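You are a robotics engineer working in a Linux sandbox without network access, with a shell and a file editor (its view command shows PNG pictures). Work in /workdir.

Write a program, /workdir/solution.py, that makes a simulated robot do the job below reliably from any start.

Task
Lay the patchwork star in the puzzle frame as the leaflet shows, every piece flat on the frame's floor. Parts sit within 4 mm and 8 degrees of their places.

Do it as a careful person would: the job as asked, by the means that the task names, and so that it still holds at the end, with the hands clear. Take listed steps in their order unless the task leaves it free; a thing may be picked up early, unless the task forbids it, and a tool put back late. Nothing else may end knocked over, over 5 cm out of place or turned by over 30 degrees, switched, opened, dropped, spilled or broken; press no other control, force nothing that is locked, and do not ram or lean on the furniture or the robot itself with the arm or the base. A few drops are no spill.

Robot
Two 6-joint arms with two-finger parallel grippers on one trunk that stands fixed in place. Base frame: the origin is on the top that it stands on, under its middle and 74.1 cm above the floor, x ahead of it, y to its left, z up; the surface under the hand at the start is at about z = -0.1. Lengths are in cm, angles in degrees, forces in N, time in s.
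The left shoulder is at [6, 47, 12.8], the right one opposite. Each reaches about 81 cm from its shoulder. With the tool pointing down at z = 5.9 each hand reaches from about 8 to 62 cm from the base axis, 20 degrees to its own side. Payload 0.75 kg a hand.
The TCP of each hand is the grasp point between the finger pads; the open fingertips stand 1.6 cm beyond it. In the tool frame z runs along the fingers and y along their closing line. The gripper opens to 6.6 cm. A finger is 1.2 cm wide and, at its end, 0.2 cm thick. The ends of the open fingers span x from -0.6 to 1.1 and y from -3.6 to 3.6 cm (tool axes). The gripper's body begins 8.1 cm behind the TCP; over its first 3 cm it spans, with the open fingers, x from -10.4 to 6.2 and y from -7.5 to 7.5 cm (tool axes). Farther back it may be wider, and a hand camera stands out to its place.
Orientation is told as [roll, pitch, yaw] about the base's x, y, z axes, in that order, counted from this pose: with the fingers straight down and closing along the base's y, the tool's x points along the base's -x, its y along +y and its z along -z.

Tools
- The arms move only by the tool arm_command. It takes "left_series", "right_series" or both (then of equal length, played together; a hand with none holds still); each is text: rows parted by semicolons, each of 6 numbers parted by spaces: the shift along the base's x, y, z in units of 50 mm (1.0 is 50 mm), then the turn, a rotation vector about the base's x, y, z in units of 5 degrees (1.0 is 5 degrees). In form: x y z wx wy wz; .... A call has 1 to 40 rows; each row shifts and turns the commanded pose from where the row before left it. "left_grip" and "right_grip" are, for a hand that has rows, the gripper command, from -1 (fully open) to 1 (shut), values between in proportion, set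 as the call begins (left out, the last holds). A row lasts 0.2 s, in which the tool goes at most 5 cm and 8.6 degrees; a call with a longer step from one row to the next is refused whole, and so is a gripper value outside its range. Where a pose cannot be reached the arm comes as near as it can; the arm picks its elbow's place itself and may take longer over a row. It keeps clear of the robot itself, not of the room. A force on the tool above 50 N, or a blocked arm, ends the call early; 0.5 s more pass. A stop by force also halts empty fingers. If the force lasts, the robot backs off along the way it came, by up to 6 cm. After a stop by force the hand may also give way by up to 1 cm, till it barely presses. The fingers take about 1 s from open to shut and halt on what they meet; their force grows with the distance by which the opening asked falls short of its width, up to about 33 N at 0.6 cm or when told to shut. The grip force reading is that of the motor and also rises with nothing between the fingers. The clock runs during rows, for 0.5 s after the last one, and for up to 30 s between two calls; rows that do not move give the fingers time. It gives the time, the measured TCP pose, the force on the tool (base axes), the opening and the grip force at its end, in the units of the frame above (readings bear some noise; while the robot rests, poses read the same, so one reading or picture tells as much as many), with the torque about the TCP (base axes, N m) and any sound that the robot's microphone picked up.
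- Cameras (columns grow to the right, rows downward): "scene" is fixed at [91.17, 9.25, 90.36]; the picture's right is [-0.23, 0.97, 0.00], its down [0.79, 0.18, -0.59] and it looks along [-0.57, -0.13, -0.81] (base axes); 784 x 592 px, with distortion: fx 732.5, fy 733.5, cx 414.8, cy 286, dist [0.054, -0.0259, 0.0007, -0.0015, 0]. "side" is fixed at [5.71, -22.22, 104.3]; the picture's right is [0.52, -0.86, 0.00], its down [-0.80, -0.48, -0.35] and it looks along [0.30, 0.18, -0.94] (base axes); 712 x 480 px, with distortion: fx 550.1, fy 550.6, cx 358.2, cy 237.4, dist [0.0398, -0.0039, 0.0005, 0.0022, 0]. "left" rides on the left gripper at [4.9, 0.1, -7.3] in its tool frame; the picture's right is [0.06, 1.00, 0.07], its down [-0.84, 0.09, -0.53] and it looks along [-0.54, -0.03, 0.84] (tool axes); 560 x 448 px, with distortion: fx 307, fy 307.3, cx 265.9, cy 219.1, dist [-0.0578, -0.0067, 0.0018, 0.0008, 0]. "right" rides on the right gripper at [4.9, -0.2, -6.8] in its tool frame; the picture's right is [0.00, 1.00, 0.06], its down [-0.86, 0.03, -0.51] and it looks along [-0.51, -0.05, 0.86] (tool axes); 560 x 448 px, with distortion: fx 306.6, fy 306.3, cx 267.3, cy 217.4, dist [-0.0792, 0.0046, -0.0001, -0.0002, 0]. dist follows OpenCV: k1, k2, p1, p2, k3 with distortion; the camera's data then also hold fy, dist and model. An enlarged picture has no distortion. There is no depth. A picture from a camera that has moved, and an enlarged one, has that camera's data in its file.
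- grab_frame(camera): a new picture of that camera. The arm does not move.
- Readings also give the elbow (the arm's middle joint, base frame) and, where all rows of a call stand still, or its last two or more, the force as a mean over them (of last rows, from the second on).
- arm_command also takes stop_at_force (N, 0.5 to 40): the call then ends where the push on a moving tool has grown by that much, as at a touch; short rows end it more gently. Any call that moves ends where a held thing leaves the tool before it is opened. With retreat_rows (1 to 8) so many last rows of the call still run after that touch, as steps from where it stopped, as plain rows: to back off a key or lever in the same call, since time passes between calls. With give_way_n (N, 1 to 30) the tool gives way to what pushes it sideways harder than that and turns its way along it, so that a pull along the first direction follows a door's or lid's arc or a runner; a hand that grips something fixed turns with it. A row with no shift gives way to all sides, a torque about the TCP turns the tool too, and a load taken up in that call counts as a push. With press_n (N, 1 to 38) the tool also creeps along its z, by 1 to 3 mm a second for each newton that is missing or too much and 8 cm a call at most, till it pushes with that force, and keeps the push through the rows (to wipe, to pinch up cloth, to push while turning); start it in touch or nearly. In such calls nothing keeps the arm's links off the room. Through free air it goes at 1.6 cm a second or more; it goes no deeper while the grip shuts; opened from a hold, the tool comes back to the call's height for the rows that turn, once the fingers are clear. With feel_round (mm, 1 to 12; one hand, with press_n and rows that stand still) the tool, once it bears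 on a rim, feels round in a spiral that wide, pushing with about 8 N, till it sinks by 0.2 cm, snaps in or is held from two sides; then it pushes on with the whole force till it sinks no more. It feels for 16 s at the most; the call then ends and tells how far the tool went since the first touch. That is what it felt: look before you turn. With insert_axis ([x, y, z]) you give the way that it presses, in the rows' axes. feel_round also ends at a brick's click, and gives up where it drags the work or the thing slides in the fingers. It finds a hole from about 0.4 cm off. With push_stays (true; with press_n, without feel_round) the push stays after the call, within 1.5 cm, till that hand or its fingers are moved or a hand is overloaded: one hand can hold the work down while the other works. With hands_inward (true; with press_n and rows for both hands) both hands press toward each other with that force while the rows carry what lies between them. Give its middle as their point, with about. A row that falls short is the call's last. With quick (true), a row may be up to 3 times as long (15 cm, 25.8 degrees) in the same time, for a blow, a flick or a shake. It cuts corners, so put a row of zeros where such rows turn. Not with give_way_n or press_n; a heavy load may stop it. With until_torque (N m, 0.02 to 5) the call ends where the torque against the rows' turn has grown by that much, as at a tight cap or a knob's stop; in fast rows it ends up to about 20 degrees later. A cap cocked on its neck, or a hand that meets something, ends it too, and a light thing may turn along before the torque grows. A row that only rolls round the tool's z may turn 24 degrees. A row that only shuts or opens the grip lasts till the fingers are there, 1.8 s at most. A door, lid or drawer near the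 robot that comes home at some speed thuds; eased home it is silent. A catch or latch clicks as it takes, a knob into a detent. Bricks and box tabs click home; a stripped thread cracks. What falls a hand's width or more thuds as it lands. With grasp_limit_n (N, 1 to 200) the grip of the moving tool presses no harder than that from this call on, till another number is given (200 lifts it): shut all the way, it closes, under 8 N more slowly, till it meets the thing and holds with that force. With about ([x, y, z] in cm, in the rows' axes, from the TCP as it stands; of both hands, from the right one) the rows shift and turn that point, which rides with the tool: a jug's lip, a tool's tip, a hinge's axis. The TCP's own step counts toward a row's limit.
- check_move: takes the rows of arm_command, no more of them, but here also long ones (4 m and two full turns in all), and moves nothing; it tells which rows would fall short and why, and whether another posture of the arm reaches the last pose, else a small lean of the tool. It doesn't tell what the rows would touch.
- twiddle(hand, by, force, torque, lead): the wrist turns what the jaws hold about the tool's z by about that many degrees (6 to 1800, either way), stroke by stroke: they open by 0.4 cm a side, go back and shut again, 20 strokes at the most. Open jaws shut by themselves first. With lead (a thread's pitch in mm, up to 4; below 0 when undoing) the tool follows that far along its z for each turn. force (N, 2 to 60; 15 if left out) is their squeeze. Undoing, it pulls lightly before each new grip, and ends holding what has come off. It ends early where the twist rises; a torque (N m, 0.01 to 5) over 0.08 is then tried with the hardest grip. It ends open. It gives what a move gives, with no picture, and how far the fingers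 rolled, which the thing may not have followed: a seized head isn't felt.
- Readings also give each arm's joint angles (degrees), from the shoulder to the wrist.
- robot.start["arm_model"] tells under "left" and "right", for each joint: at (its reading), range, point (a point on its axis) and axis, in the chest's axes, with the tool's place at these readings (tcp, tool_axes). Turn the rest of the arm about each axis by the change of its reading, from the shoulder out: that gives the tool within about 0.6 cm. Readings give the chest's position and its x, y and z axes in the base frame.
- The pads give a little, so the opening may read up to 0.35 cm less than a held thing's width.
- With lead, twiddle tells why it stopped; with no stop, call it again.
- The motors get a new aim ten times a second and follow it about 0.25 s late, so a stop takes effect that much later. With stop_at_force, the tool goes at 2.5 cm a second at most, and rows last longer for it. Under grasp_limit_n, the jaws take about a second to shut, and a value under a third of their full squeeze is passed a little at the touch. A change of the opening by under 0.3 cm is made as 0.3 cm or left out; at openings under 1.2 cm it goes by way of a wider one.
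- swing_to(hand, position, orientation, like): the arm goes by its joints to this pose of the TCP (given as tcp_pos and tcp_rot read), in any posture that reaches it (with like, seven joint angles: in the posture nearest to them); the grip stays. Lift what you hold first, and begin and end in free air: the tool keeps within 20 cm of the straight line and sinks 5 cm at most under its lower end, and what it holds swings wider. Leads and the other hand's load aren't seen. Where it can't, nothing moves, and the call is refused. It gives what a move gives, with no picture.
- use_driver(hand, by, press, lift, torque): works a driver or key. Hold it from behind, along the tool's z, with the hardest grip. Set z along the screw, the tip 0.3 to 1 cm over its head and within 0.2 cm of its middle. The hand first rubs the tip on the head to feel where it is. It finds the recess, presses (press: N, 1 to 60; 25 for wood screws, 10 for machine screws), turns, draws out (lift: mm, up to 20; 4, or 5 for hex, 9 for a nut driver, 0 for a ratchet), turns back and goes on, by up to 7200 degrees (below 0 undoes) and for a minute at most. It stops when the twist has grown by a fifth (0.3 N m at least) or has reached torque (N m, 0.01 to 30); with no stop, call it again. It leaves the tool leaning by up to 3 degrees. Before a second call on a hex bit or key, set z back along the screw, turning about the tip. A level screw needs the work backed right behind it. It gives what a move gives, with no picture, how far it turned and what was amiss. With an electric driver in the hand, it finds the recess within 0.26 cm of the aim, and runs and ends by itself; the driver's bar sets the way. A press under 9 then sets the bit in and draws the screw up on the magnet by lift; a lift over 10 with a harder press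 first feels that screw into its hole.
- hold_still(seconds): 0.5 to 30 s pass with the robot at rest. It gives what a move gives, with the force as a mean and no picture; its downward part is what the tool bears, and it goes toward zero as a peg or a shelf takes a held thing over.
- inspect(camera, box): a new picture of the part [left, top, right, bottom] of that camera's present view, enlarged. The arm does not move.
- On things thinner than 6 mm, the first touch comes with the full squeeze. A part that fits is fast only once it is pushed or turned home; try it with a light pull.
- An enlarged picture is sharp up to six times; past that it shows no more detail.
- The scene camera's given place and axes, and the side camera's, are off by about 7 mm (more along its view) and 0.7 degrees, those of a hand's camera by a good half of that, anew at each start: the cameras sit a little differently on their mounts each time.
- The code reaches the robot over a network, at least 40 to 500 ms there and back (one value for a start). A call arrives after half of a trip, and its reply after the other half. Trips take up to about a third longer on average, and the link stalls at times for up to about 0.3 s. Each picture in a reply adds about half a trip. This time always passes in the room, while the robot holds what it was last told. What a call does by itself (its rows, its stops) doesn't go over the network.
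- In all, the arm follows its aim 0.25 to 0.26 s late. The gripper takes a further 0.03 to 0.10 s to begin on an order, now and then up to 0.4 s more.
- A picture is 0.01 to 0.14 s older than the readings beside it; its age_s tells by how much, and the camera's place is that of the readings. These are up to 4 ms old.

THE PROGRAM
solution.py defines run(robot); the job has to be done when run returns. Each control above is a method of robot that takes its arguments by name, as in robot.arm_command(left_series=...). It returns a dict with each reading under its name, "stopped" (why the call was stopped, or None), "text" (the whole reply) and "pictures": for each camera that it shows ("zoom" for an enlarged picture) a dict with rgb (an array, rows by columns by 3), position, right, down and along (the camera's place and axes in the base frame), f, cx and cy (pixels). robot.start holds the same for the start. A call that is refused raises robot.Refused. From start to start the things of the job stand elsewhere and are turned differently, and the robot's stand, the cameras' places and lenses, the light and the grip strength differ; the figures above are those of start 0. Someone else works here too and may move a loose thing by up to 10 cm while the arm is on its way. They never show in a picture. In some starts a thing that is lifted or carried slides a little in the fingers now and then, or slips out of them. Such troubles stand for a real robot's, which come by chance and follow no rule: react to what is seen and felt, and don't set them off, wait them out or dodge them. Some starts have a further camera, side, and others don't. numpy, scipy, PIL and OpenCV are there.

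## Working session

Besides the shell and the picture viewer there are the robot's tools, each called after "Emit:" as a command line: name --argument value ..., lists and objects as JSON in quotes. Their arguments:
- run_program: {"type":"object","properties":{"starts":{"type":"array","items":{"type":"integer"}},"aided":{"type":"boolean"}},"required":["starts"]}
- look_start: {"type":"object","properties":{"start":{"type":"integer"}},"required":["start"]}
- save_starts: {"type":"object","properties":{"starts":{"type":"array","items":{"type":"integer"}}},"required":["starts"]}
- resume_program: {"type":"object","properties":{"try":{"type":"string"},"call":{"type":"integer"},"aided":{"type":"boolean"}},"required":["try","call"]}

Start 0 reads:
t: 0.0
left_tcp_pos: [34.0, 24.47, 25.91]
left_tcp_rot: [0.7, 1.0, -0.1]
left_wrist_force: [0.7, -0.5, -0.1]
left_ft_torque: [0.01, 0.0, -0.01]
left_opening: 6.59
left_grasp_force: 0.1
left_joint angles: [38.8, 1.1, 0.0, 82.7, 0.1, 97.4, 38.7]
left_elbow: [11.1, 42.89, 42.7]
right_tcp_pos: [34.95, -3.06, 21.09]
right_tcp_rot: [-1.1, 0.8, 0.6]
right_wrist_force: [0.9, 0.0, -0.1]
right_ft_torque: [-0.02, 0.0, 0.0]
right_opening: 6.59
right_grasp_force: 0.1
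right_joint angles: [56.6, 43.7, 0.0, 25.4, 0.1, 112.2, 56.0]
right_elbow: [19.81, -26.1, 30.4]
chest position: [0.02, 0.01, 12.8]
chest axes: [[1.0, 0.0003, 0.0], [-0.0003, 1.0, 0.0], [0.0, 0.0, 1.0]]
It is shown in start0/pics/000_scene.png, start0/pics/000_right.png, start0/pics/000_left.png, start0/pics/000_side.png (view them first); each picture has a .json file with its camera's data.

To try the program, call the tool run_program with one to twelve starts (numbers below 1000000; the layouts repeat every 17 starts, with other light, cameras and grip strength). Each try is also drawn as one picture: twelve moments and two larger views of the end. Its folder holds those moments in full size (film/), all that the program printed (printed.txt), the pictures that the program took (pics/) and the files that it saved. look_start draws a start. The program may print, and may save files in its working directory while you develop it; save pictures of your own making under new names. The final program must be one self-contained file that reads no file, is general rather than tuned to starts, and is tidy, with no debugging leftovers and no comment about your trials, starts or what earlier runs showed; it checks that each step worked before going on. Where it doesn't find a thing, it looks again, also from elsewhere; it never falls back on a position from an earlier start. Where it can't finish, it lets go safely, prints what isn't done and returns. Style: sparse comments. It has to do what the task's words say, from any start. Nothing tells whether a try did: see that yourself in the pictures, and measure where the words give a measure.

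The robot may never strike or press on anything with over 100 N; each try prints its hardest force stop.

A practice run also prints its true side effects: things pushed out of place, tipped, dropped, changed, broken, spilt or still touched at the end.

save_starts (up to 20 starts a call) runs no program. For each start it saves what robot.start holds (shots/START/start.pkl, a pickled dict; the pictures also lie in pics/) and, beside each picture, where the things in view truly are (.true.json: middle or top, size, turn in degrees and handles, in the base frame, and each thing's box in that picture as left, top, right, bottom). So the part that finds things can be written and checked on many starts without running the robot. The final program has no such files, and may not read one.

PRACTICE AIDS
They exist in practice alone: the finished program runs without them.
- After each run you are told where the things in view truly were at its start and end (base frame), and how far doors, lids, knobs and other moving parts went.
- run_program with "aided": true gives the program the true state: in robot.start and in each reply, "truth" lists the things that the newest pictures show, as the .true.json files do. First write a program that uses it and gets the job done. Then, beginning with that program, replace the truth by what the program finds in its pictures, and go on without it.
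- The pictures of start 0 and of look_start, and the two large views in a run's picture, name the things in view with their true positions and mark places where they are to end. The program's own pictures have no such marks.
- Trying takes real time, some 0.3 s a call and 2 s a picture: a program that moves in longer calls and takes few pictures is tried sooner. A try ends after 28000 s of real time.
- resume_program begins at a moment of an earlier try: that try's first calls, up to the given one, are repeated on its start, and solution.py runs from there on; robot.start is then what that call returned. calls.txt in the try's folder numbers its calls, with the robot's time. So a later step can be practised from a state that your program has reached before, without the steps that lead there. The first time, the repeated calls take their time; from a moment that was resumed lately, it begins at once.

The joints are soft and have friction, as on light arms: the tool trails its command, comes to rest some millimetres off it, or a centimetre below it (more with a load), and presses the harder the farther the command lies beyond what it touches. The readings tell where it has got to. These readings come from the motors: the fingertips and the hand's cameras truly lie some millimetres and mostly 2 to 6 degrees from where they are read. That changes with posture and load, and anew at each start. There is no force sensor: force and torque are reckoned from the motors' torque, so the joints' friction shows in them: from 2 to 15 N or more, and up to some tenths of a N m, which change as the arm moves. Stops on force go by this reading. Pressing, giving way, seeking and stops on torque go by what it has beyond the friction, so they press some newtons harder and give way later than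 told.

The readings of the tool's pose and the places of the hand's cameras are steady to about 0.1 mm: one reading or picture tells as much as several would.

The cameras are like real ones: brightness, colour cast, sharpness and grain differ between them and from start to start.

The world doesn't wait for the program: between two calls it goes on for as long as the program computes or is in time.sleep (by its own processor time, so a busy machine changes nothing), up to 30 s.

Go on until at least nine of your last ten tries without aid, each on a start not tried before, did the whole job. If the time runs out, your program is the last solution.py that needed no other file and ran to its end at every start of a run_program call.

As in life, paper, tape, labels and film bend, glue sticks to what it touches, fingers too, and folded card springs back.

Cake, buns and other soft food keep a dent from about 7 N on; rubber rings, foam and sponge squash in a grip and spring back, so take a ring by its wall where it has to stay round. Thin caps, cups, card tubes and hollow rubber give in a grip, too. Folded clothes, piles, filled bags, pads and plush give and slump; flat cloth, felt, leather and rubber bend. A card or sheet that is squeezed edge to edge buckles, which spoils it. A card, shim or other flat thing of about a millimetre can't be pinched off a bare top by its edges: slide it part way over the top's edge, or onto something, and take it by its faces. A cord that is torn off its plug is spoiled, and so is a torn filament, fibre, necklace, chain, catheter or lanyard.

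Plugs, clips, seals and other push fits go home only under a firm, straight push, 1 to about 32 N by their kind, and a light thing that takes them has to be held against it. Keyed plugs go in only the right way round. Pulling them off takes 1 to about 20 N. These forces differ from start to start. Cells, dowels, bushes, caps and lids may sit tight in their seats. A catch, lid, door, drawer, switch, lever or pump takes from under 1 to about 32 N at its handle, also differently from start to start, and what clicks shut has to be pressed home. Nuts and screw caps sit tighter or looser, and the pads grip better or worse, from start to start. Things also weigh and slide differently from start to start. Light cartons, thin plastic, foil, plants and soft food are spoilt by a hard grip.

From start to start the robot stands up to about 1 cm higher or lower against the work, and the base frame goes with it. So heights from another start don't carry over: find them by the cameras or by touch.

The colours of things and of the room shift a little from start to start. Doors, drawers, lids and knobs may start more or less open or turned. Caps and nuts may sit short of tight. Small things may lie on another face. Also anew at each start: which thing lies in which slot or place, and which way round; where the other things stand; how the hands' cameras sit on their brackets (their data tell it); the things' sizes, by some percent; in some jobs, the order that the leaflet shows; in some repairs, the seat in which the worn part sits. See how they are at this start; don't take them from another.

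```bash
cd /workdir; ls -laR . | head -60; cat start0/pics/*.json; nproc; free -g
```

```text
.:
total 16
drwxr-xr-x  4 agent agent 4096 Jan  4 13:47 .
drwxr-xr-x 22 root  root  4096 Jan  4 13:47 ..
drwxr-xr-x  2 agent agent 4096 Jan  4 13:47 pics
drwxr-xr-x  3 agent agent 4096 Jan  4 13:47 start0

./pics:
total 8
drwxr-xr-x 2 agent agent 4096 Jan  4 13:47 .
drwxr-xr-x 4 agent agent 4096 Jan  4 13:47 ..

./start0:
total 12
drwxr-xr-x 3 agent agent 4096 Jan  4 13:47 .
drwxr-xr-x 4 agent agent 4096 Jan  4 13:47 ..
drwxr-xr-x 2 agent agent 4096 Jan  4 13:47 pics

./start0/pics:
total 1856
drwxr-xr-x 2 agent agent   4096 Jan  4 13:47 .
drwxr-xr-x 3 agent agent   4096 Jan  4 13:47 ..
-rw-r--r-- 1 agent agent    276 Jan  1  1970 000_left.json
-rw-r--r-- 1 agent agent 383336 Jan  1  1970 000_left.png
-rw-r--r-- 1 agent agent    274 Jan  1  1970 000_right.json
-rw-r--r-- 1 agent agent 278603 Jan  1  1970 000_right.png
-rw-r--r-- 1 agent agent    271 Jan  1  1970 000_scene.json
-rw-r--r-- 1 agent agent 617536 Jan  1  1970 000_scene.png
-rw-r--r-- 1 agent agent    270 Jan  1  1970 000_side.json
-rw-r--r-- 1 agent agent 586474 Jan  1  1970 000_side.png
{"position": [29.31, 24.48, 33.18], "right": [-0.0582, 0.9967, -0.0572], "down": [0.8523, 0.0795, 0.5169], "along": [0.5197, -0.0186, -0.8542], "f": 307.0, "cx": 265.9, "cy": 219.1, "fy": 307.3, "dist": [-0.0578, -0.0067, 0.0018, 0.0008, 0], "model": "radial", "age_s": 0.044}{"position": [30.1, -3.19, 27.86], "right": [-0.0141, 0.9972, -0.0736], "down": [0.867, 0.0488, 0.4959], "along": [0.4981, -0.0568, -0.8652], "f": 306.6, "cx": 267.3, "cy": 217.4, "fy": 306.3, "dist": [-0.0792, 0.0046, -0.0001, -0.0002, 0], "model": "radial", "age_s": 0.04}{"position": [91.17, 9.25, 90.36], "right": [-0.2267, 0.974, 0.0], "down": [0.7881, 0.1835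, -0.5875], "along": [-0.5722, -0.1332, -0.8092], "f": 732.5, "cx": 414.8, "cy": 286.0, "fy": 733.5, "dist": [0.054, -0.0259, 0.0007, -0.0015, 0], "model": "radial", "age_s": 0.044}{"position": [5.71, -22.22, 104.3], "right": [0.5151, -0.8571, 0.0], "down": [-0.804, -0.4832, -0.3465], "along": [0.297, 0.1785, -0.938], "f": 550.1, "cx": 358.2, "cy": 237.4, "fy": 550.6, "dist": [0.0398, -0.0039, 0.0005, 0.0022, 0], "model": "radial", "age_s": 0.027}2
               total        used        free      shared  buff/cache   available
Mem:               3           0           3           0           0           3
Swap:              0           0           0
```

View /workdir/start0/pics/000_scene.png

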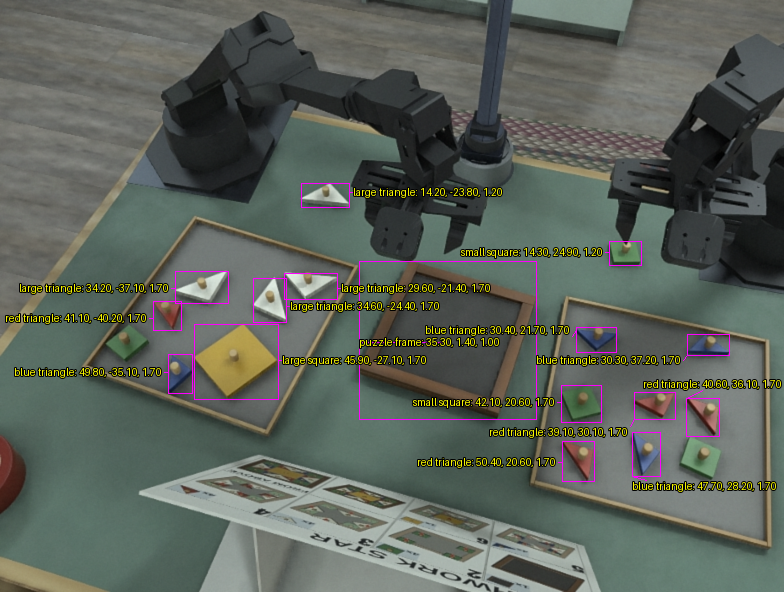

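View /workdir/start0/pics/000_right.png

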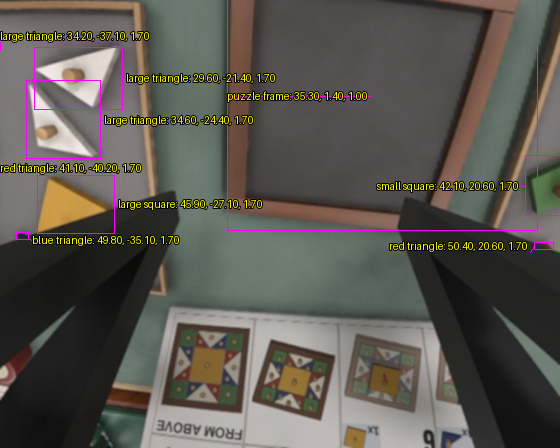

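View /workdir/start0/pics/000_left.png

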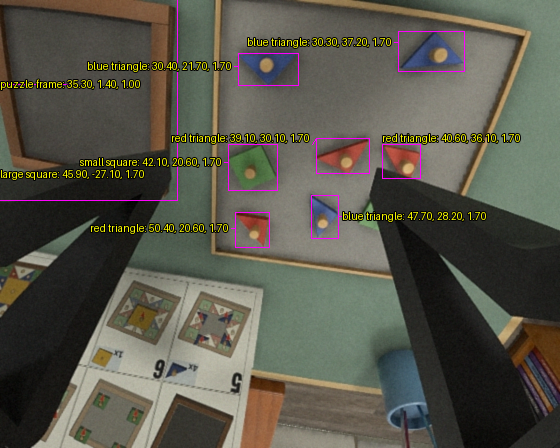

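View /workdir/start0/pics/000_side.png

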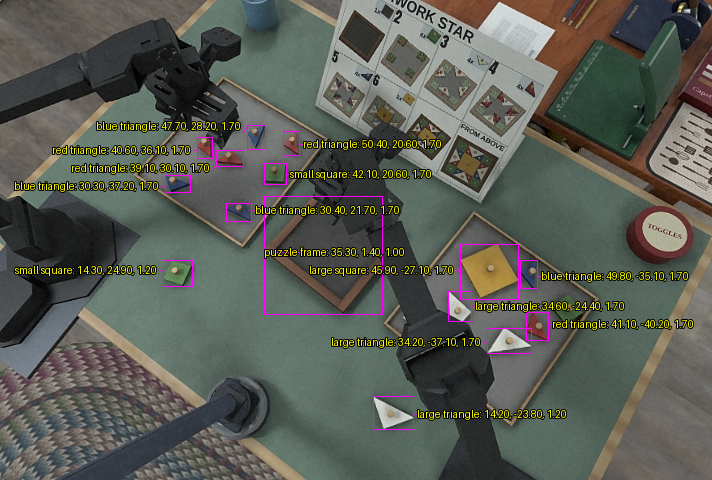

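Emit:
save_starts --starts '[0,1,2,3,4,5,6,7,8,9,10,11,12,13,14,15,16,17,18,19]'

```text
shots/0: start.pkl, pics/000_scene.true.json, pics/000_right.true.json, pics/000_left.true.json, pics/000_side.true.json
shots/1: start.pkl, pics/000_scene.true.json, pics/000_right.true.json, pics/000_left.true.json, pics/000_side.true.json
shots/2: start.pkl, pics/000_scene.true.json, pics/000_right.true.json, pics/000_left.true.json, pics/000_side.true.json
shots/3: start.pkl, pics/000_scene.true.json, pics/000_right.true.json, pics/000_left.true.json, pics/000_side.true.json
shots/4: start.pkl, pics/000_scene.true.json, pics/000_right.true.json, pics/000_left.true.json, pics/000_side.true.json
shots/5: start.pkl, pics/000_scene.true.json, pics/000_right.true.json, pics/000_left.true.json, pics/000_side.true.json
shots/6: start.pkl, pics/000_scene.true.json, pics/000_right.true.json, pics/000_left.true.json, pics/000_side.true.json
shots/7: start.pkl, pics/000_scene.true.json, pics/000_right.true.json, pics/000_left.true.json, pics/000_side.true.json
shots/8: start.pkl, pics/000_scene.true.json, pics/000_right.true.json, pics/000_left.true.json, pics/000_side.true.json
shots/9: start.pkl, pics/000_scene.true.json, pics/000_right.true.json, pics/000_left.true.json, pics/000_side.true.json
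shots/10: start.pkl, pics/000_scene.true.json, pics/000_right.true.json, pics/000_left.true.json, pics/000_side.true.json
shots/11: start.pkl, pics/000_scene.true.json, pics/000_right.true.json, pics/000_left.true.json, pics/000_side.true.json
shots/12: start.pkl, pics/000_scene.true.json, pics/000_right.true.json, pics/000_left.true.json, pics/000_side.true.json
shots/13: start.pkl, pics/000_scene.true.json, pics/000_right.true.json, pics/000_left.true.json, pics/000_side.true.json
shots/14: start.pkl, pics/000_scene.true.json, pics/000_right.true.json, pics/000_left.true.json, pics/000_side.true.json
shots/15: start.pkl, pics/000_scene.true.json, pics/000_right.true.json, pics/000_left.true.json, pics/000_side.true.json
shots/16: start.pkl, pics/000_scene.true.json, pics/000_right.true.json, pics/000_left.true.json, pics/000_side.true.json
shots/17: start.pkl, pics/000_scene.true.json, pics/000_right.true.json, pics/000_left.true.json, pics/000_side.true.json
shots/18: start.pkl, pics/000_scene.true.json, pics/000_right.true.json, pics/000_left.true.json, pics/000_side.true.json
shots/19: start.pkl, pics/000_scene.true.json, pics/000_right.true.json, pics/000_left.true.json, pics/000_side.true.json
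```

Emit:
look_start --start 1

```text
t: 0.0
left_tcp_pos: [33.89, 37.47, 32.68]
left_tcp_rot: [0.3, 1.1, 0.0]
left_wrist_force: [-1.0, -0.1, 0.6]
left_ft_torque: [0.01, 0.04, 0.01]
left_opening: 6.6
left_grasp_force: 0.0
left_joint angles: [18.8, -8.7, 0.0, 80.7, 0.1, 109.2, 18.8]
left_elbow: [7.3, 46.6, 43.38]
right_tcp_pos: [28.71, -1.25, 20.54]
right_tcp_rot: [-1.2, 0.7, 0.5]
right_wrist_force: [0.3, 0.3, 0.9]
right_ft_torque: [-0.02, -0.01, -0.03]
right_opening: 6.6
right_grasp_force: 0.0
right_joint angles: [63.6, 35.7, 0.0, 41.2, 0.1, 104.5, 63.1]
right_elbow: [15.91, -27.0, 33.7]
chest position: [0.01, -0.01, 12.81]
chest axes: [[1.0, -0.0003, 0.0], [0.0003, 1.0, 0.0], [0.0, 0.0, 1.0]]
pictures: runs/002_start1/pics/000_scene.png, runs/002_start1/pics/000_right.png, runs/002_start1/pics/000_left.png, runs/002_start1/pics/000_side.png
```

```bash
cd /workdir; cat shots/0/pics/000_scene.true.json; echo; python -c "
import pickle
d=pickle.load(open('shots/0/start.pkl','rb'))
for k,v in d.items():
    if k=='pictures':
        for c,p in v.items(): print(c,{a:(b if a!='rgb' else b.shape) for a,b in p.items()})
    else: print(k,v)
"; python -V; pip list 2>/dev/null
```

```text
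{"time_s": 0.0, "things": [{"name": "puzzle frame", "centre": [35.3, 1.4, 1.0], "size": [20.0, 20.0, 2.0], "yaw": -97.0, "tilt": 0, "foot_top_z": [-0.1, 2.0], "box": [359, 261, 536, 419]}, {"name": "large square", "centre": [45.9, -27.1, 1.7], "size": [8.3, 8.3, 2.6], "yaw": 55.0, "tilt": 0, "foot_top_z": [0.4, 3.0], "box": [194, 324, 278, 399]}, {"name": "red triangle", "centre": [40.6, 36.1, 1.7], "size": [4.1, 4.1, 2.6], "yaw": -97.0, "tilt": 0, "foot_top_z": [0.4, 3.0], "box": [686, 398, 719, 436]}, {"name": "red triangle", "centre": [39.1, 30.1, 1.7], "size": [4.1, 4.1, 2.6], "yaw": 160.0, "tilt": 0, "foot_top_z": [0.4, 3.0], "box": [634, 392, 675, 419]}, {"name": "red triangle", "centre": [50.4, 20.6, 1.7], "size": [4.1, 4.1, 2.6], "yaw": -95.0, "tilt": 0, "foot_top_z": [0.4, 3.0], "box": [562, 441, 594, 481]}, {"name": "red triangle", "centre": [41.1, -40.2, 1.7], "size": [4.1, 4.1, 2.6], "yaw": -83.0, "tilt": 0, "foot_top_z": [0.4, 3.0], "box": [153, 301, 181, 330]}, {"name": "blue triangle", "centre": [30.4, 21.7, 1.7], "size": [4.1, 4.1, 2.6], "yaw": 140.0, "tilt": 0, "foot_top_z": [0.4, 3.0], "box": [576, 327, 616, 352]}, {"name": "blue triangle", "centre": [30.3, 37.2, 1.7], "size": [4.1, 4.1, 2.6], "yaw": -35.0, "tilt": 0, "foot_top_z": [0.4, 3.0], "box": [687, 334, 729, 355]}, {"name": "blue triangle", "centre": [47.7, 28.2, 1.7], "size": [4.1, 4.1, 2.6], "yaw": -120.0, "tilt": 0, "foot_top_z": [0.4, 3.0], "box": [632, 432, 660, 476]}, {"name": "blue triangle", "centre": [49.8, -35.1, 1.7], "size": [4.1, 4.1, 2.6], "yaw": -115.0, "tilt": 0, "foot_top_z": [0.4, 3.0], "box": [168, 354, 192, 393]}, {"name": "large triangle", "centre": [29.6, -21.4, 1.7], "size": [5.8, 5.8, 2.6], "yaw": 141.0, "tilt": 0, "foot_top_z": [0.4, 3.0], "box": [284, 273, 337, 299]}, {"name":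 "large triangle", "centre": [14.2, -23.8, 1.2], "size": [5.8, 5.8, 2.6], "yaw": -40.0, "tilt": 0, "foot_top_z": [-0.1, 2.5], "box": [301, 183, 349, 207]}, {"name": "large triangle", "centre": [34.6, -24.4, 1.7], "size": [5.8, 5.8, 2.6], "yaw": 76.0, "tilt": 0, "foot_top_z": [0.4, 3.0], "box": [253, 278, 286, 322]}, {"name": "large triangle", "centre": [34.2, -37.1, 1.7], "size": [5.8, 5.8, 2.6], "yaw": 175.0, "tilt": 0, "foot_top_z": [0.4, 3.0], "box": [175, 271, 228, 303]}, {"name": "small square", "centre": [14.3, 24.9, 1.2], "size": [4.1, 4.1, 2.6], "yaw": 13.0, "tilt": 0, "foot_top_z": [-0.1, 2.5], "box": [609, 241, 641, 265]}, {"name": "small square", "centre": [42.1, 20.6, 1.7], "size": [4.1, 4.1, 2.6], "yaw": -152.0, "tilt": 0, "foot_top_z": [0.4, 3.0], "box": [561, 385, 601, 422]}]}
stopped None
text t: 0.0
left_tcp_pos: [34.0, 24.47, 25.91]
left_tcp_rot: [0.7, 1.0, -0.1]
left_wrist_force: [0.7, -0.5, -0.1]
left_ft_torque: [0.01, 0.0, -0.01]
left_opening: 6.59
left_grasp_force: 0.1
left_joint angles: [38.8, 1.1, 0.0, 82.7, 0.1, 97.4, 38.7]
left_elbow: [11.1, 42.89, 42.7]
right_tcp_pos: [34.95, -3.06, 21.09]
right_tcp_rot: [-1.1, 0.8, 0.6]
right_wrist_force: [0.9, 0.0, -0.1]
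right_ft_torque: [-0.02, 0.0, 0.0]
right_opening: 6.59
right_grasp_force: 0.1
right_joint angles: [56.6, 43.7, 0.0, 25.4, 0.1, 112.2, 56.0]
right_elbow: [19.81, -26.1, 30.4]
chest position: [0.02, 0.01, 12.8]
chest axes: [[1.0, 0.0003, 0.0], [-0.0003, 1.0, 0.0], [0.0, 0.0, 1.0]]
t 0.0
left_tcp_pos [34.0, 24.47, 25.91]
left_tcp_rot [0.7, 1.0, -0.1]
left_wrist_force [0.7, -0.5, -0.1]
left_ft_torque [0.01, 0.0, -0.01]
left_opening 6.59
left_grasp_force 0.1
left_joint angles [38.8, 1.1, 0.0, 82.7, 0.1, 97.4, 38.7]
left_elbow [11.1, 42.89, 42.7]
right_tcp_pos [34.95, -3.06, 21.09]
right_tcp_rot [-1.1, 0.8, 0.6]
right_wrist_force [0.9, 0.0, -0.1]
right_ft_torque [-0.02, 0.0, 0.0]
right_opening 6.59
right_grasp_force 0.1
right_joint angles [56.6, 43.7, 0.0, 25.4, 0.1, 112.2, 56.0]
right_elbow [19.81, -26.1, 30.4]
chest position [0.02, 0.01, 12.8]
chest axes [[1.0, 0.0003, 0.0], [-0.0003, 1.0, 0.0], [0.0, 0.0, 1.0]]
scene {'position': array([91.17,  9.25, 90.36]), 'right': array([-0.2267,  0.974 ,  0.    ]), 'down': array([ 0.7881,  0.1835, -0.5875]), 'along': array([-0.5722, -0.1332, -0.8092]), 'f': 732.5, 'cx': 414.8, 'cy': 286.0, 'fy': 733.5, 'dist': array([ 0.054 , -0.0259,  0.0007, -0.0015,  0.    ]), 'model': 'radial', 'age_s': 0.044, 'rgb': (592, 784, 3)}
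right {'position': array([30.1 , -3.19, 27.86]), 'right': array([-0.0141,  0.9972, -0.0736]), 'down': array([0.867 , 0.0488, 0.4959]), 'along': array([ 0.4981, -0.0568, -0.8652]), 'f': 306.6, 'cx': 267.3, 'cy': 217.4, 'fy': 306.3, 'dist': array([-0.0792,  0.0046, -0.0001, -0.0002,  0.    ]), 'model': 'radial', 'age_s': 0.04, 'rgb': (448, 560, 3)}
left {'position': array([29.31, 24.48, 33.18]), 'right': array([-0.0582,  0.9967, -0.0572]), 'down': array([0.8523, 0.0795, 0.5169]), 'along': array([ 0.5197, -0.0186, -0.8542]), 'f': 307.0, 'cx': 265.9, 'cy': 219.1, 'fy': 307.3, 'dist': array([-0.0578, -0.0067,  0.0018,  0.0008,  0.    ]), 'model': 'radial', 'age_s': 0.044, 'rgb': (448, 560, 3)}
side {'position': array([  5.71, -22.22, 104.3 ]), 'right': array([ 0.5151, -0.8571,  0.    ]), 'down': array([-0.804 , -0.4832, -0.3465]), 'along': array([ 0.297 ,  0.1785, -0.938 ]), 'f': 550.1, 'cx': 358.2, 'cy': 237.4, 'fy': 550.6, 'dist': array([ 0.0398, -0.0039,  0.0005,  0.0022,  0.    ]), 'model': 'radial', 'age_s': 0.027, 'rgb': (480, 712, 3)}
arm_model {'left': {'at': [38.84, 1.14, 0.0, 82.73, 0.05, 97.37, 38.69], 'range': [[-175.0, 175.0], [-104.0, 70.0], [0.0, 0.0], [2.0, 178.0], [-175.0, 175.0], [-105.0, 126.0], [-175.0, 175.0]], 'point': [[6.0, 47.0, -4.8], [6.0, 47.0, 0.0], [6.0, 47.0, 0.0], [11.1, 42.89, 29.88], [26.59, 30.42, 32.02], [34.34, 24.19, 33.08], [34.15, 24.32, 22.61]], 'axis': [[0.0, 0.0, -1.0], [0.6271, 0.7789, 0.0], [0.0, 0.0, 0.0], [0.6271, 0.7789, 0.0], [-0.7745, 0.6235, -0.1068], [0.6272, 0.7789, -0.0009], [0.0174, -0.0128, 0.9998]], 'slides': [False, False, False, False, False, False, False], 'tcp': [34.0, 24.44, 13.11], 'tool_axes': [[-0.9999, 0.0018, 0.0166], [0.002, 0.9999, 0.0128], [-0.0166, 0.0128, -0.9998]]}, 'right': {'at': [56.58, 43.72, 0.0, 25.44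, 0.09, 112.22, 55.98], 'range': [[-175.0, 175.0], [-104.0, 70.0], [0.0, 0.0], [2.0, 178.0], [-175.0, 175.0], [-105.0, 126.0], [-175.0, 175.0]], 'point': [[6.0, -47.0, -4.8], [6.0, -47.0, 0.0], [6.0, -47.0, 0.0], [19.79, -26.1, 17.57], [30.09, -10.5, 24.68], [35.23, -2.7, 28.24], [35.08, -2.9, 17.77]], 'axis': [[0.0, 0.0, 1.0], [-0.8346, 0.5508, 0.0], [0.0, 0.0, 0.0], [-0.8346, 0.5508, 0.0], [0.5148, 0.78, 0.3558], [-0.8349, 0.5503, 0.0015], [-0.0144, -0.0192, -0.9997]], 'slides': [False, False, False, False, False, False, False], 'tcp': [34.95, -3.09, 8.27], 'tool_axes': [[-0.9999, -0.0102, 0.0138], [-0.0104, 0.9998, -0.0191], [-0.0136, -0.0192, -0.9997]]}}
Python 3.13.15
```

View /workdir/runs/002_start1/pics/000_scene.png

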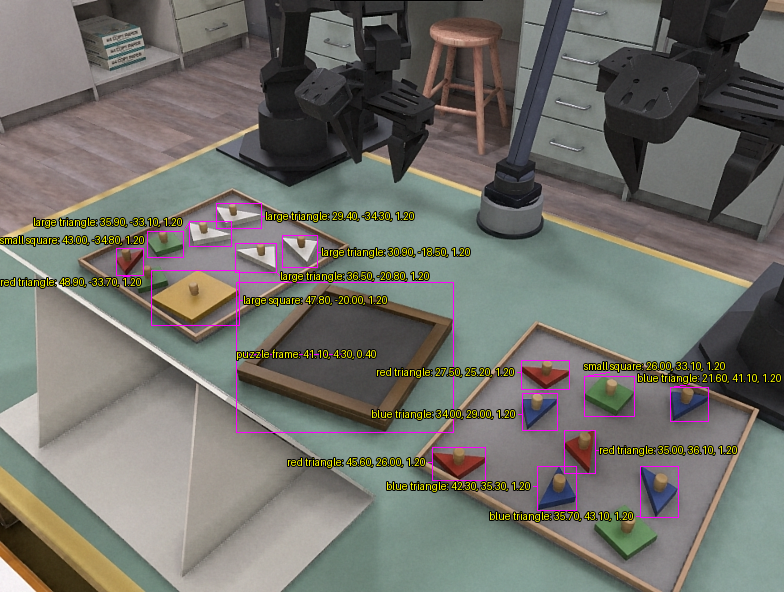

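View /workdir/runs/002_start1/pics/000_side.png

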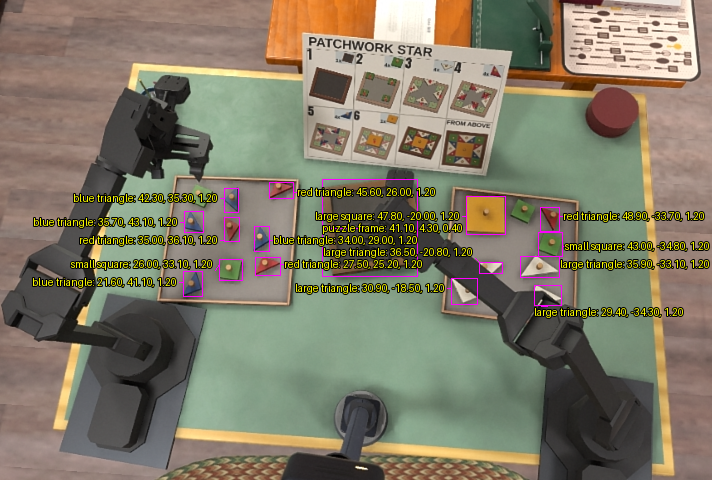

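```bash
cd /workdir; mkdir -p dev tmp; cat > dev/montage.py <<'E'
import pickle,cv2,numpy as np,json,glob
for cam in ['scene','side']:
    ims=[]
    for s in range(20):
        d=pickle.load(open(f'shots/{s}/start.pkl','rb'))
        im=cv2.resize(d['pictures'][cam]['rgb'][...,::-1],(490,370),interpolation=cv2.INTER_AREA)
        cv2.putText(im,str(s),(5,25),0,0.9,(0,255,255),2)
        ims.append(im)
    for k in range(2):
        sub=(ims[k*12:k*12+12]+[ims[0]*0]*12)[:12 if k==0 else 8]
        cv2.imwrite(f'tmp/m_{cam}{k}.png',np.vstack([np.hstack(sub[i:i+4]) for i in range(0,len(sub),4)]))
for s in range(20):
    d=pickle.load(open(f'shots/{s}/start.pkl','rb'))
    th={}
    for f in glob.glob(f'shots/{s}/pics/*.true.json'):
        for t in json.load(open(f))['things']: th[(t['name'],tuple(t['centre']))]=t
    p=d['pictures']['scene']
    print(s,'scene',p['position'],p['f'],p['rgb'].shape,'L',d['left_tcp_pos'],'R',d['right_tcp_pos'],len(th), d['pictures']['left']['f'],d['pictures']['left']['rgb'].shape)
    seen=set()
    for t in th.values():
        if t['name'] not in seen:
            seen.add(t['name']); print('   ',t['name'],t['centre'],t['size'],t['yaw'],t['foot_top_z'],end=';')
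    c=np.array([t['centre'] for t in th.values()])
    print('\n    range',c.min(0),c.max(0),[t['tilt'] for t in th.values() if t['tilt']])
E
python dev/montage.py
```

```text
0 scene [91.17  9.25 90.36] 732.5 (592, 784, 3) L [34.0, 24.47, 25.91] R [34.95, -3.06, 21.09] 16 307.0 (448, 560, 3)
    puzzle frame [35.3, 1.4, 1.0] [20.0, 20.0, 2.0] -97.0 [-0.1, 2.0];    large square [45.9, -27.1, 1.7] [8.3, 8.3, 2.6] 55.0 [0.4, 3.0];    red triangle [40.6, 36.1, 1.7] [4.1, 4.1, 2.6] -97.0 [0.4, 3.0];    blue triangle [30.4, 21.7, 1.7] [4.1, 4.1, 2.6] 140.0 [0.4, 3.0];    large triangle [29.6, -21.4, 1.7] [5.8, 5.8, 2.6] 141.0 [0.4, 3.0];    small square [14.3, 24.9, 1.2] [4.1, 4.1, 2.6] 13.0 [-0.1, 2.5];
    range [ 14.2 -40.2   1. ] [50.4 37.2  1.7] []
1 scene [89.1  57.87 63.51] 728.0 (592, 784, 3) L [33.89, 37.47, 32.68] R [28.71, -1.25, 20.54] 16 230.5 (448, 560, 3)
    puzzle frame [41.1, 4.3, 0.4] [20.4, 20.4, 2.1] 107.0 [-0.6, 1.5];    large square [47.8, -20.0, 1.2] [8.4, 8.4, 2.6] 6.0 [-0.1, 2.6];    red triangle [27.5, 25.2, 1.2] [4.1, 4.1, 2.6] 170.0 [-0.1, 2.6];    blue triangle [21.6, 41.1, 1.2] [4.1, 4.1, 2.6] 31.0 [-0.1, 2.6];    large triangle [30.9, -18.5, 1.2] [5.9, 5.9, 2.6] -58.0 [-0.1, 2.6];    small square [26.0, 33.1, 1.2] [4.2, 4.2, 2.6] -179.0 [-0.1, 2.6];
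    range [ 21.6 -34.8   0.4] [48.9 43.1  1.2] []
2 scene [97.96 23.14 80.4 ] 698.4 (592, 784, 3) L [34.8, 23.09, 21.1] R [34.64, -5.81, 20.87] 16 257.5 (448, 560, 3)
    puzzle frame [32.8, -2.3, 0.8] [23.4, 23.4, 2.4] -85.0 [-0.4, 2.0];    large square [44.2, -30.2, 1.6] [9.6, 9.6, 3.0] 94.0 [0.1, 3.1];    red triangle [26.3, 20.1, 1.6] [4.7, 4.7, 3.0] -95.0 [0.1, 3.1];    blue triangle [27.8, 35.8, 1.6] [4.7, 4.7, 3.0] -16.0 [0.1, 3.1];    large triangle [26.7, -31.4, 1.6] [6.7, 6.7, 3.0] 122.0 [0.1, 3.1];    small square [26.3, 27.5, 1.6] [4.8, 4.8, 3.0] -40.0 [0.1, 3.1];
    range [ 25.2 -45.3   0.8] [47.8 36.7  1.6] []
3 scene [-29.12 -73.3  100.81] 813.9 (592, 784, 3) L [31.23, 33.06, 22.73] R [28.63, -1.31, 20.42] 16 281.3 (448, 560, 3)
    puzzle frame [26.4, 1.2, 0.3] [20.2, 20.2, 2.1] -151.0 [-0.7, 1.3];    large square [41.6, -20.9, 1.1] [8.3, 8.3, 2.6] 91.0 [-0.2, 2.4];    blue triangle [44.3, 19.7, 1.1] [4.1, 4.1, 2.6] -84.0 [-0.2, 2.4];    red triangle [28.9, 40.2, 1.1] [4.1, 4.1, 2.6] 159.0 [-0.2, 2.4];    large triangle [22.4, -25.2, 1.1] [5.8, 5.8, 2.6] 164.0 [-0.2, 2.4];    small square [28.4, 31.8, 1.1] [4.1, 4.1, 2.6] -165.0 [-0.2, 2.4];
    range [ 12.  -37.2   0.3] [44.9 40.2  1.1] []
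4 scene [-22.86  35.17  81.51] 728.0 (592, 784, 3) L [35.37, 30.89, 27.48] R [28.55, -2.98, 23.6] 16 290.8 (448, 560, 3)
    puzzle frame [35.9, 0.0, 0.7] [21.2, 21.2, 2.2] -86.0 [-0.4, 1.7];    large square [43.6, -23.1, 1.5] [8.7, 8.7, 2.7] 81.0 [0.1, 2.8];    red triangle [23.4, 34.7, 1.5] [4.3, 4.3, 2.7] -57.0 [0.1, 2.8];    blue triangle [28.5, 20.1, 1.5] [4.3, 4.3, 2.7] 4.0 [0.1, 2.8];    large triangle [13.3, -21.1, 1.0] [6.1, 6.1, 2.7] 144.0 [-0.4, 2.3];    small square [10.2, 12.9, 1.0] [4.3, 4.3, 2.7] -70.0 [-0.4, 2.3];
    range [ 10.2 -40.3   0.7] [48.8 39.2  1.5] []
5 scene [-10.06 -61.87  84.77] 663.6 (592, 784, 3) L [33.41, 11.21, 20.95] R [31.34, -16.09, 27.09] 16 248.7 (448, 560, 3)
    puzzle frame [35.2, -15.5, 0.9] [21.4, 21.4, 2.2] -90.0 [-0.2, 2.0];    large square [38.5, -38.7, 1.7] [8.8, 8.8, 2.8] 172.0 [0.3, 3.1];    red triangle [34.1, 23.7, 1.7] [4.3, 4.3, 2.8] -169.0 [0.3, 3.1];    blue triangle [16.9, 5.0, 1.2] [4.3, 4.3, 2.8] -35.0 [-0.2, 2.6];    large triangle [13.0, -30.5, 1.2] [6.2, 6.2, 2.8] -51.0 [-0.2, 2.6];    small square [44.6, 4.7, 1.7] [4.4, 4.4, 2.8] 114.0 [0.3, 3.1];
    range [ 13.  -53.5   0.9] [46.3 24.   1.7] []
6 scene [ 78.4  -30.58  93.58] 701.1 (592, 784, 3) L [33.21, 25.43, 23.69] R [34.45, -6.26, 20.27] 16 277.0 (448, 560, 3)
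    puzzle frame [36.7, -7.5, 0.3] [21.2, 21.2, 2.1] -79.0 [-0.8, 1.3];    large square [38.8, -32.4, 1.0] [8.7, 8.7, 2.7] -146.0 [-0.3, 2.4];    red triangle [15.3, 20.1, 0.6] [4.3, 4.3, 2.7] 82.0 [-0.8, 1.9];    blue triangle [29.1, 16.8, 1.0] [4.3, 4.3, 2.7] 77.0 [-0.3, 2.4];    large triangle [24.3, -29.9, 1.0] [6.1, 6.1, 2.7] -32.0 [-0.3, 2.4];    small square [30.4, 23.2, 1.0] [4.3, 4.3, 2.7] 176.0 [-0.3, 2.4];
    range [ 15.3 -47.7   0.3] [45.1 33.1  1. ] []
7 scene [-13.15 -82.72 102.89] 830.3 (592, 784, 3) L [31.41, 27.73, 33.4] R [34.34, -6.79, 20.54] 16 252.4 (448, 560, 3)
    puzzle frame [25.9, 6.8, 0.5] [20.9, 20.9, 2.1] 8.0 [-0.6, 1.5];    large square [43.8, -24.5, 1.2] [8.6, 8.6, 2.7] 66.0 [-0.1, 2.6];    red triangle [39.8, 28.3, 1.2] [4.2, 4.2, 2.7] 25.0 [-0.1, 2.6];    blue triangle [26.5, 44.3, 1.2] [4.2, 4.2, 2.7] 100.0 [-0.1, 2.6];    large triangle [27.2, -16.4, 1.2] [6.0, 6.0, 2.7] -28.0 [-0.1, 2.6];    small square [27.2, 36.0, 1.2] [4.3, 4.3, 2.7] -96.0 [-0.1, 2.6];
    range [ 20.1 -38.3   0.5] [43.8 45.8  1.2] []
8 scene [ 95.21 -27.95  79.95] 744.5 (592, 784, 3) L [30.42, 28.85, 30.67] R [28.64, 1.11, 21.56] 16 268.2 (448, 560, 3)
    puzzle frame [37.0, 8.6, 1.1] [23.0, 23.0, 2.3] -94.0 [-0.1, 2.3];    large square [44.6, -18.7, 1.9] [9.5, 9.5, 3.0] 91.0 [0.4, 3.4];    red triangle [25.5, 27.5, 1.9] [4.7, 4.7, 3.0] 87.0 [0.4, 3.4];    blue triangle [26.6, 47.5, 1.9] [4.7, 4.7, 3.0] 42.0 [0.4, 3.4];    large triangle [15.9, -17.0, 1.4] [6.6, 6.6, 3.0] -12.0 [-0.1, 2.9];    small square [26.1, 38.4, 1.9] [4.7, 4.7, 3.0] 83.0 [0.4, 3.4];
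    range [ 10.4 -35.4   1.1] [48.1 47.5  1.9] []
9 scene [-21.09 -77.6  101.94] 813.9 (592, 784, 3) L [35.61, 21.86, 23.7] R [34.11, -8.21, 20.75] 16 256.4 (448, 560, 3)
    puzzle frame [36.7, 5.5, 0.7] [23.0, 23.0, 2.3] -88.0 [-0.4, 1.9];    large square [40.7, -19.3, 1.5] [9.5, 9.5, 3.0] 122.0 [0.1, 3.0];    red triangle [16.5, 24.9, 1.1] [4.6, 4.6, 3.0] -124.0 [-0.4, 2.6];    blue triangle [38.5, 36.3, 1.5] [4.6, 4.6, 3.0] 158.0 [0.1, 3.0];    large triangle [9.1, -31.3, 1.1] [6.6, 6.6, 3.0] -160.0 [-0.4, 2.6];    small square [28.5, 35.0, 1.5] [4.7, 4.7, 3.0] 173.0 [0.1, 3.0];
    range [  9.1 -34.9   0.7] [47.6 43.8  1.5] []
10 scene [ -51.99 -117.46  119.98] 797.9 (592, 784, 3) L [28.36, 21.25, 30.7] R [33.76, -9.52, 21.07] 16 266.1 (448, 560, 3)
    puzzle frame [35.6, -5.2, 1.1] [22.6, 22.6, 2.3] -100.0 [-0.1, 2.2];    large square [40.5, -28.5, 1.9] [9.3, 9.3, 2.9] 98.0 [0.4, 3.3];    red triangle [42.0, 24.1, 1.9] [4.6, 4.6, 2.9] 126.0 [0.4, 3.3];    blue triangle [16.4, 11.8, 1.4] [4.6, 4.6, 2.9] -87.0 [-0.1, 2.8];    large triangle [8.8, -19.4, 1.4] [6.5, 6.5, 2.9] 58.0 [-0.1, 2.8];    small square [27.7, 25.6, 1.9] [4.6, 4.6, 2.9] -139.0 [0.4, 3.3];
    range [  8.7 -46.3   1.1] [46.4 35.   1.9] []
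11 scene [62.94 51.8  89.24] 614.0 (592, 784, 3) L [33.44, 29.15, 23.81] R [39.8, -60.23, 19.78] 16 321.7 (448, 560, 3)
    puzzle frame [36.0, 1.9, 0.7] [21.2, 21.2, 2.1] -175.0 [-0.4, 1.8];    large square [46.0, -27.2, 1.5] [8.7, 8.7, 2.7] -125.0 [0.1, 2.8];    red triangle [42.9, 22.4, 1.5] [4.3, 4.3, 2.7] -102.0 [0.1, 2.8];    blue triangle [29.1, 21.3, 1.5] [4.3, 4.3, 2.7] -7.0 [0.1, 2.8];    large triangle [20.8, -26.2, 1.0] [6.1, 6.1, 2.7] -31.0 [-0.4, 2.4];    small square [23.1, 29.8, 1.5] [4.3, 4.3, 2.7] -179.0 [0.1, 2.8];
    range [ 20.8 -44.2   0.7] [46.1 39.   1.5] []
12 scene [ -99.47 -141.61  128.7 ] 790.0 (592, 784, 3) L [35.45, 22.24, 24.25] R [31.68, -15.29, 20.23] 16 308.1 (448, 560, 3)
    puzzle frame [41.5, -9.2, 0.1] [20.3, 20.3, 2.1] -106.0 [-0.9, 1.1];    large square [47.0, -34.2, 0.9] [8.4, 8.4, 2.6] 25.0 [-0.4, 2.2];    red triangle [27.7, 32.7, 0.9] [4.1, 4.1, 2.6] 127.0 [-0.4, 2.2];    blue triangle [29.8, 13.9, 0.9] [4.1, 4.1, 2.6] 46.0 [-0.4, 2.2];    large triangle [14.5, -23.1, 0.4] [5.8, 5.8, 2.6] 136.0 [-0.9, 1.7];    small square [29.0, 21.5, 0.9] [4.1, 4.1, 2.6] 9.0 [-0.4, 2.2];
    range [ 14.5 -49.4   0.1] [51.5 32.7  0.9] []
13 scene [-11.33 -87.69  98.76] 813.9 (592, 784, 3) L [32.15, 26.83, 27.06] R [34.94, -3.49, 20.44] 16 295.2 (448, 560, 3)
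    puzzle frame [38.0, 0.9, 0.5] [21.3, 21.3, 2.2] -85.0 [-0.5, 1.6];    large square [40.2, -19.9, 1.3] [8.8, 8.8, 2.8] 90.0 [0.0, 2.7];    red triangle [25.9, 38.1, 1.3] [4.3, 4.3, 2.8] -105.0 [0.0, 2.7];    blue triangle [12.1, 21.0, 0.8] [4.3, 4.3, 2.8] -35.0 [-0.5, 2.2];    large triangle [9.2, -19.4, 0.8] [6.1, 6.1, 2.8] 122.0 [-0.5, 2.2];    small square [22.6, 31.0, 1.3] [4.4, 4.4, 2.8] 27.0 [0.0, 2.7];
    range [  9.2 -37.6   0.5] [46.1 38.1  1.3] []
14 scene [60.92 67.73 68.65] 645.8 (592, 784, 3) L [34.21, 28.87, 24.4] R [34.95, -3.59, 20.83] 16 286.7 (448, 560, 3)
    puzzle frame [39.2, 1.5, 0.7] [22.1, 22.1, 2.2] -174.0 [-0.4, 1.9];    large square [46.1, -20.4, 1.6] [9.1, 9.1, 2.9] 96.0 [0.1, 3.0];    red triangle [24.1, 35.9, 1.6] [4.5, 4.5, 2.9] -88.0 [0.1, 3.0];    blue triangle [44.4, 21.9, 1.6] [4.5, 4.5, 2.9] 96.0 [0.1, 3.0];    large triangle [14.9, -31.9, 1.0] [6.4, 6.4, 2.9] 175.0 [-0.4, 2.5];    small square [24.1, 27.8, 1.6] [4.5, 4.5, 2.9] 19.0 [0.1, 3.0];
    range [ 14.9 -35.2   0.7] [48.5 37.3  1.6] []
15 scene [87.56 19.14 87.69] 664.3 (592, 784, 3) L [32.13, 14.58, 21.14] R [33.26, -11.56, 23.11] 16 275.7 (448, 560, 3)
    puzzle frame [36.2, -11.5, 0.9] [22.6, 22.6, 2.3] 7.0 [-0.3, 2.0];    large square [45.2, -32.4, 1.7] [9.3, 9.3, 2.9] 92.0 [0.3, 3.2];    red triangle [35.9, 22.7, 1.7] [4.6, 4.6, 2.9] -88.0 [0.3, 3.2];    blue triangle [27.3, 13.9, 1.7] [4.6, 4.6, 2.9] 109.0 [0.3, 3.2];    large triangle [28.7, -36.0, 1.7] [6.5, 6.5, 2.9] -35.0 [0.3, 3.2];    small square [27.7, 21.4, 1.7] [4.6, 4.6, 2.9] 92.0 [0.3, 3.2];
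    range [ 26.3 -49.4   0.9] [48.9 30.4  1.7] []
16 scene [ -6.07 -83.62 115.87] 778.1 (592, 784, 3) L [29.0, 20.39, 28.41] R [34.27, -7.66, 21.15] 16 259.9 (448, 560, 3)
    puzzle frame [37.1, -4.1, 1.0] [20.4, 20.4, 2.1] 17.0 [0.0, 2.0];    large square [40.5, -32.6, 1.8] [8.4, 8.4, 2.6] -121.0 [0.5, 3.1];    red triangle [27.5, 35.7, 1.8] [4.1, 4.1, 2.6] -47.0 [0.5, 3.1];    blue triangle [28.5, 18.6, 1.8] [4.1, 4.1, 2.6] 26.0 [0.5, 3.1];    large triangle [21.1, -35.4, 1.8] [5.9, 5.9, 2.6] 108.0 [0.5, 3.1];    small square [12.3, 16.4, 1.3] [4.2, 4.2, 2.6] 60.0 [0.0, 2.6];
    range [ 12.3 -48.7   1. ] [44.  35.7  1.8] []
17 scene [-51.83 -77.83 140.99] 797.9 (592, 784, 3) L [34.85, 23.1, 21.28] R [34.06, -8.55, 23.25] 16 279.3 (448, 560, 3)
    puzzle frame [35.3, 1.4, 1.0] [20.0, 20.0, 2.0] -97.0 [-0.1, 2.0];    large square [45.9, -27.1, 1.7] [8.3, 8.3, 2.6] 55.0 [0.4, 3.0];    red triangle [40.6, 36.1, 1.7] [4.1, 4.1, 2.6] -97.0 [0.4, 3.0];    blue triangle [30.4, 21.7, 1.7] [4.1, 4.1, 2.6] 140.0 [0.4, 3.0];    large triangle [29.6, -21.4, 1.7] [5.8, 5.8, 2.6] 141.0 [0.4, 3.0];    small square [14.3, 24.9, 1.2] [4.1, 4.1, 2.6] 13.0 [-0.1, 2.5];
    range [ 14.2 -40.2   1. ] [50.4 37.2  1.7] []
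18 scene [-11.65 -92.09  87.55] 830.3 (592, 784, 3) L [28.84, 30.41, 32.64] R [28.68, -1.41, 20.55] 16 300.5 (448, 560, 3)
    puzzle frame [41.1, 4.3, 0.4] [20.4, 20.4, 2.1] 107.0 [-0.6, 1.5];    large square [47.8, -20.0, 1.2] [8.4, 8.4, 2.6] 6.0 [-0.1, 2.6];    red triangle [27.5, 25.2, 1.2] [4.1, 4.1, 2.6] 170.0 [-0.1, 2.6];    blue triangle [21.6, 41.1, 1.2] [4.1, 4.1, 2.6] 31.0 [-0.1, 2.6];    large triangle [30.9, -18.5, 1.2] [5.9, 5.9, 2.6] -58.0 [-0.1, 2.6];    small square [26.0, 33.1, 1.2] [4.2, 4.2, 2.6] -179.0 [-0.1, 2.6];
    range [ 21.6 -34.8   0.4] [48.9 43.1  1.2] []
19 scene [-15.34 -66.13 119.76] 790.0 (592, 784, 3) L [28.8, 20.65, 29.8] R [34.05, -8.6, 20.92] 16 295.0 (448, 560, 3)
    puzzle frame [32.8, -2.3, 0.8] [23.4, 23.4, 2.4] -85.0 [-0.4, 2.0];    large square [44.2, -30.2, 1.6] [9.6, 9.6, 3.0] 94.0 [0.1, 3.1];    red triangle [26.3, 20.1, 1.6] [4.7, 4.7, 3.0] -95.0 [0.1, 3.1];    blue triangle [27.8, 35.8, 1.6] [4.7, 4.7, 3.0] -16.0 [0.1, 3.1];    large triangle [26.7, -31.4, 1.6] [6.7, 6.7, 3.0] 122.0 [0.1, 3.1];    small square [26.3, 27.5, 1.6] [4.8, 4.8, 3.0] -40.0 [0.1, 3.1];
    range [ 25.2 -45.3   0.8] [47.8 36.7  1.6] []
```

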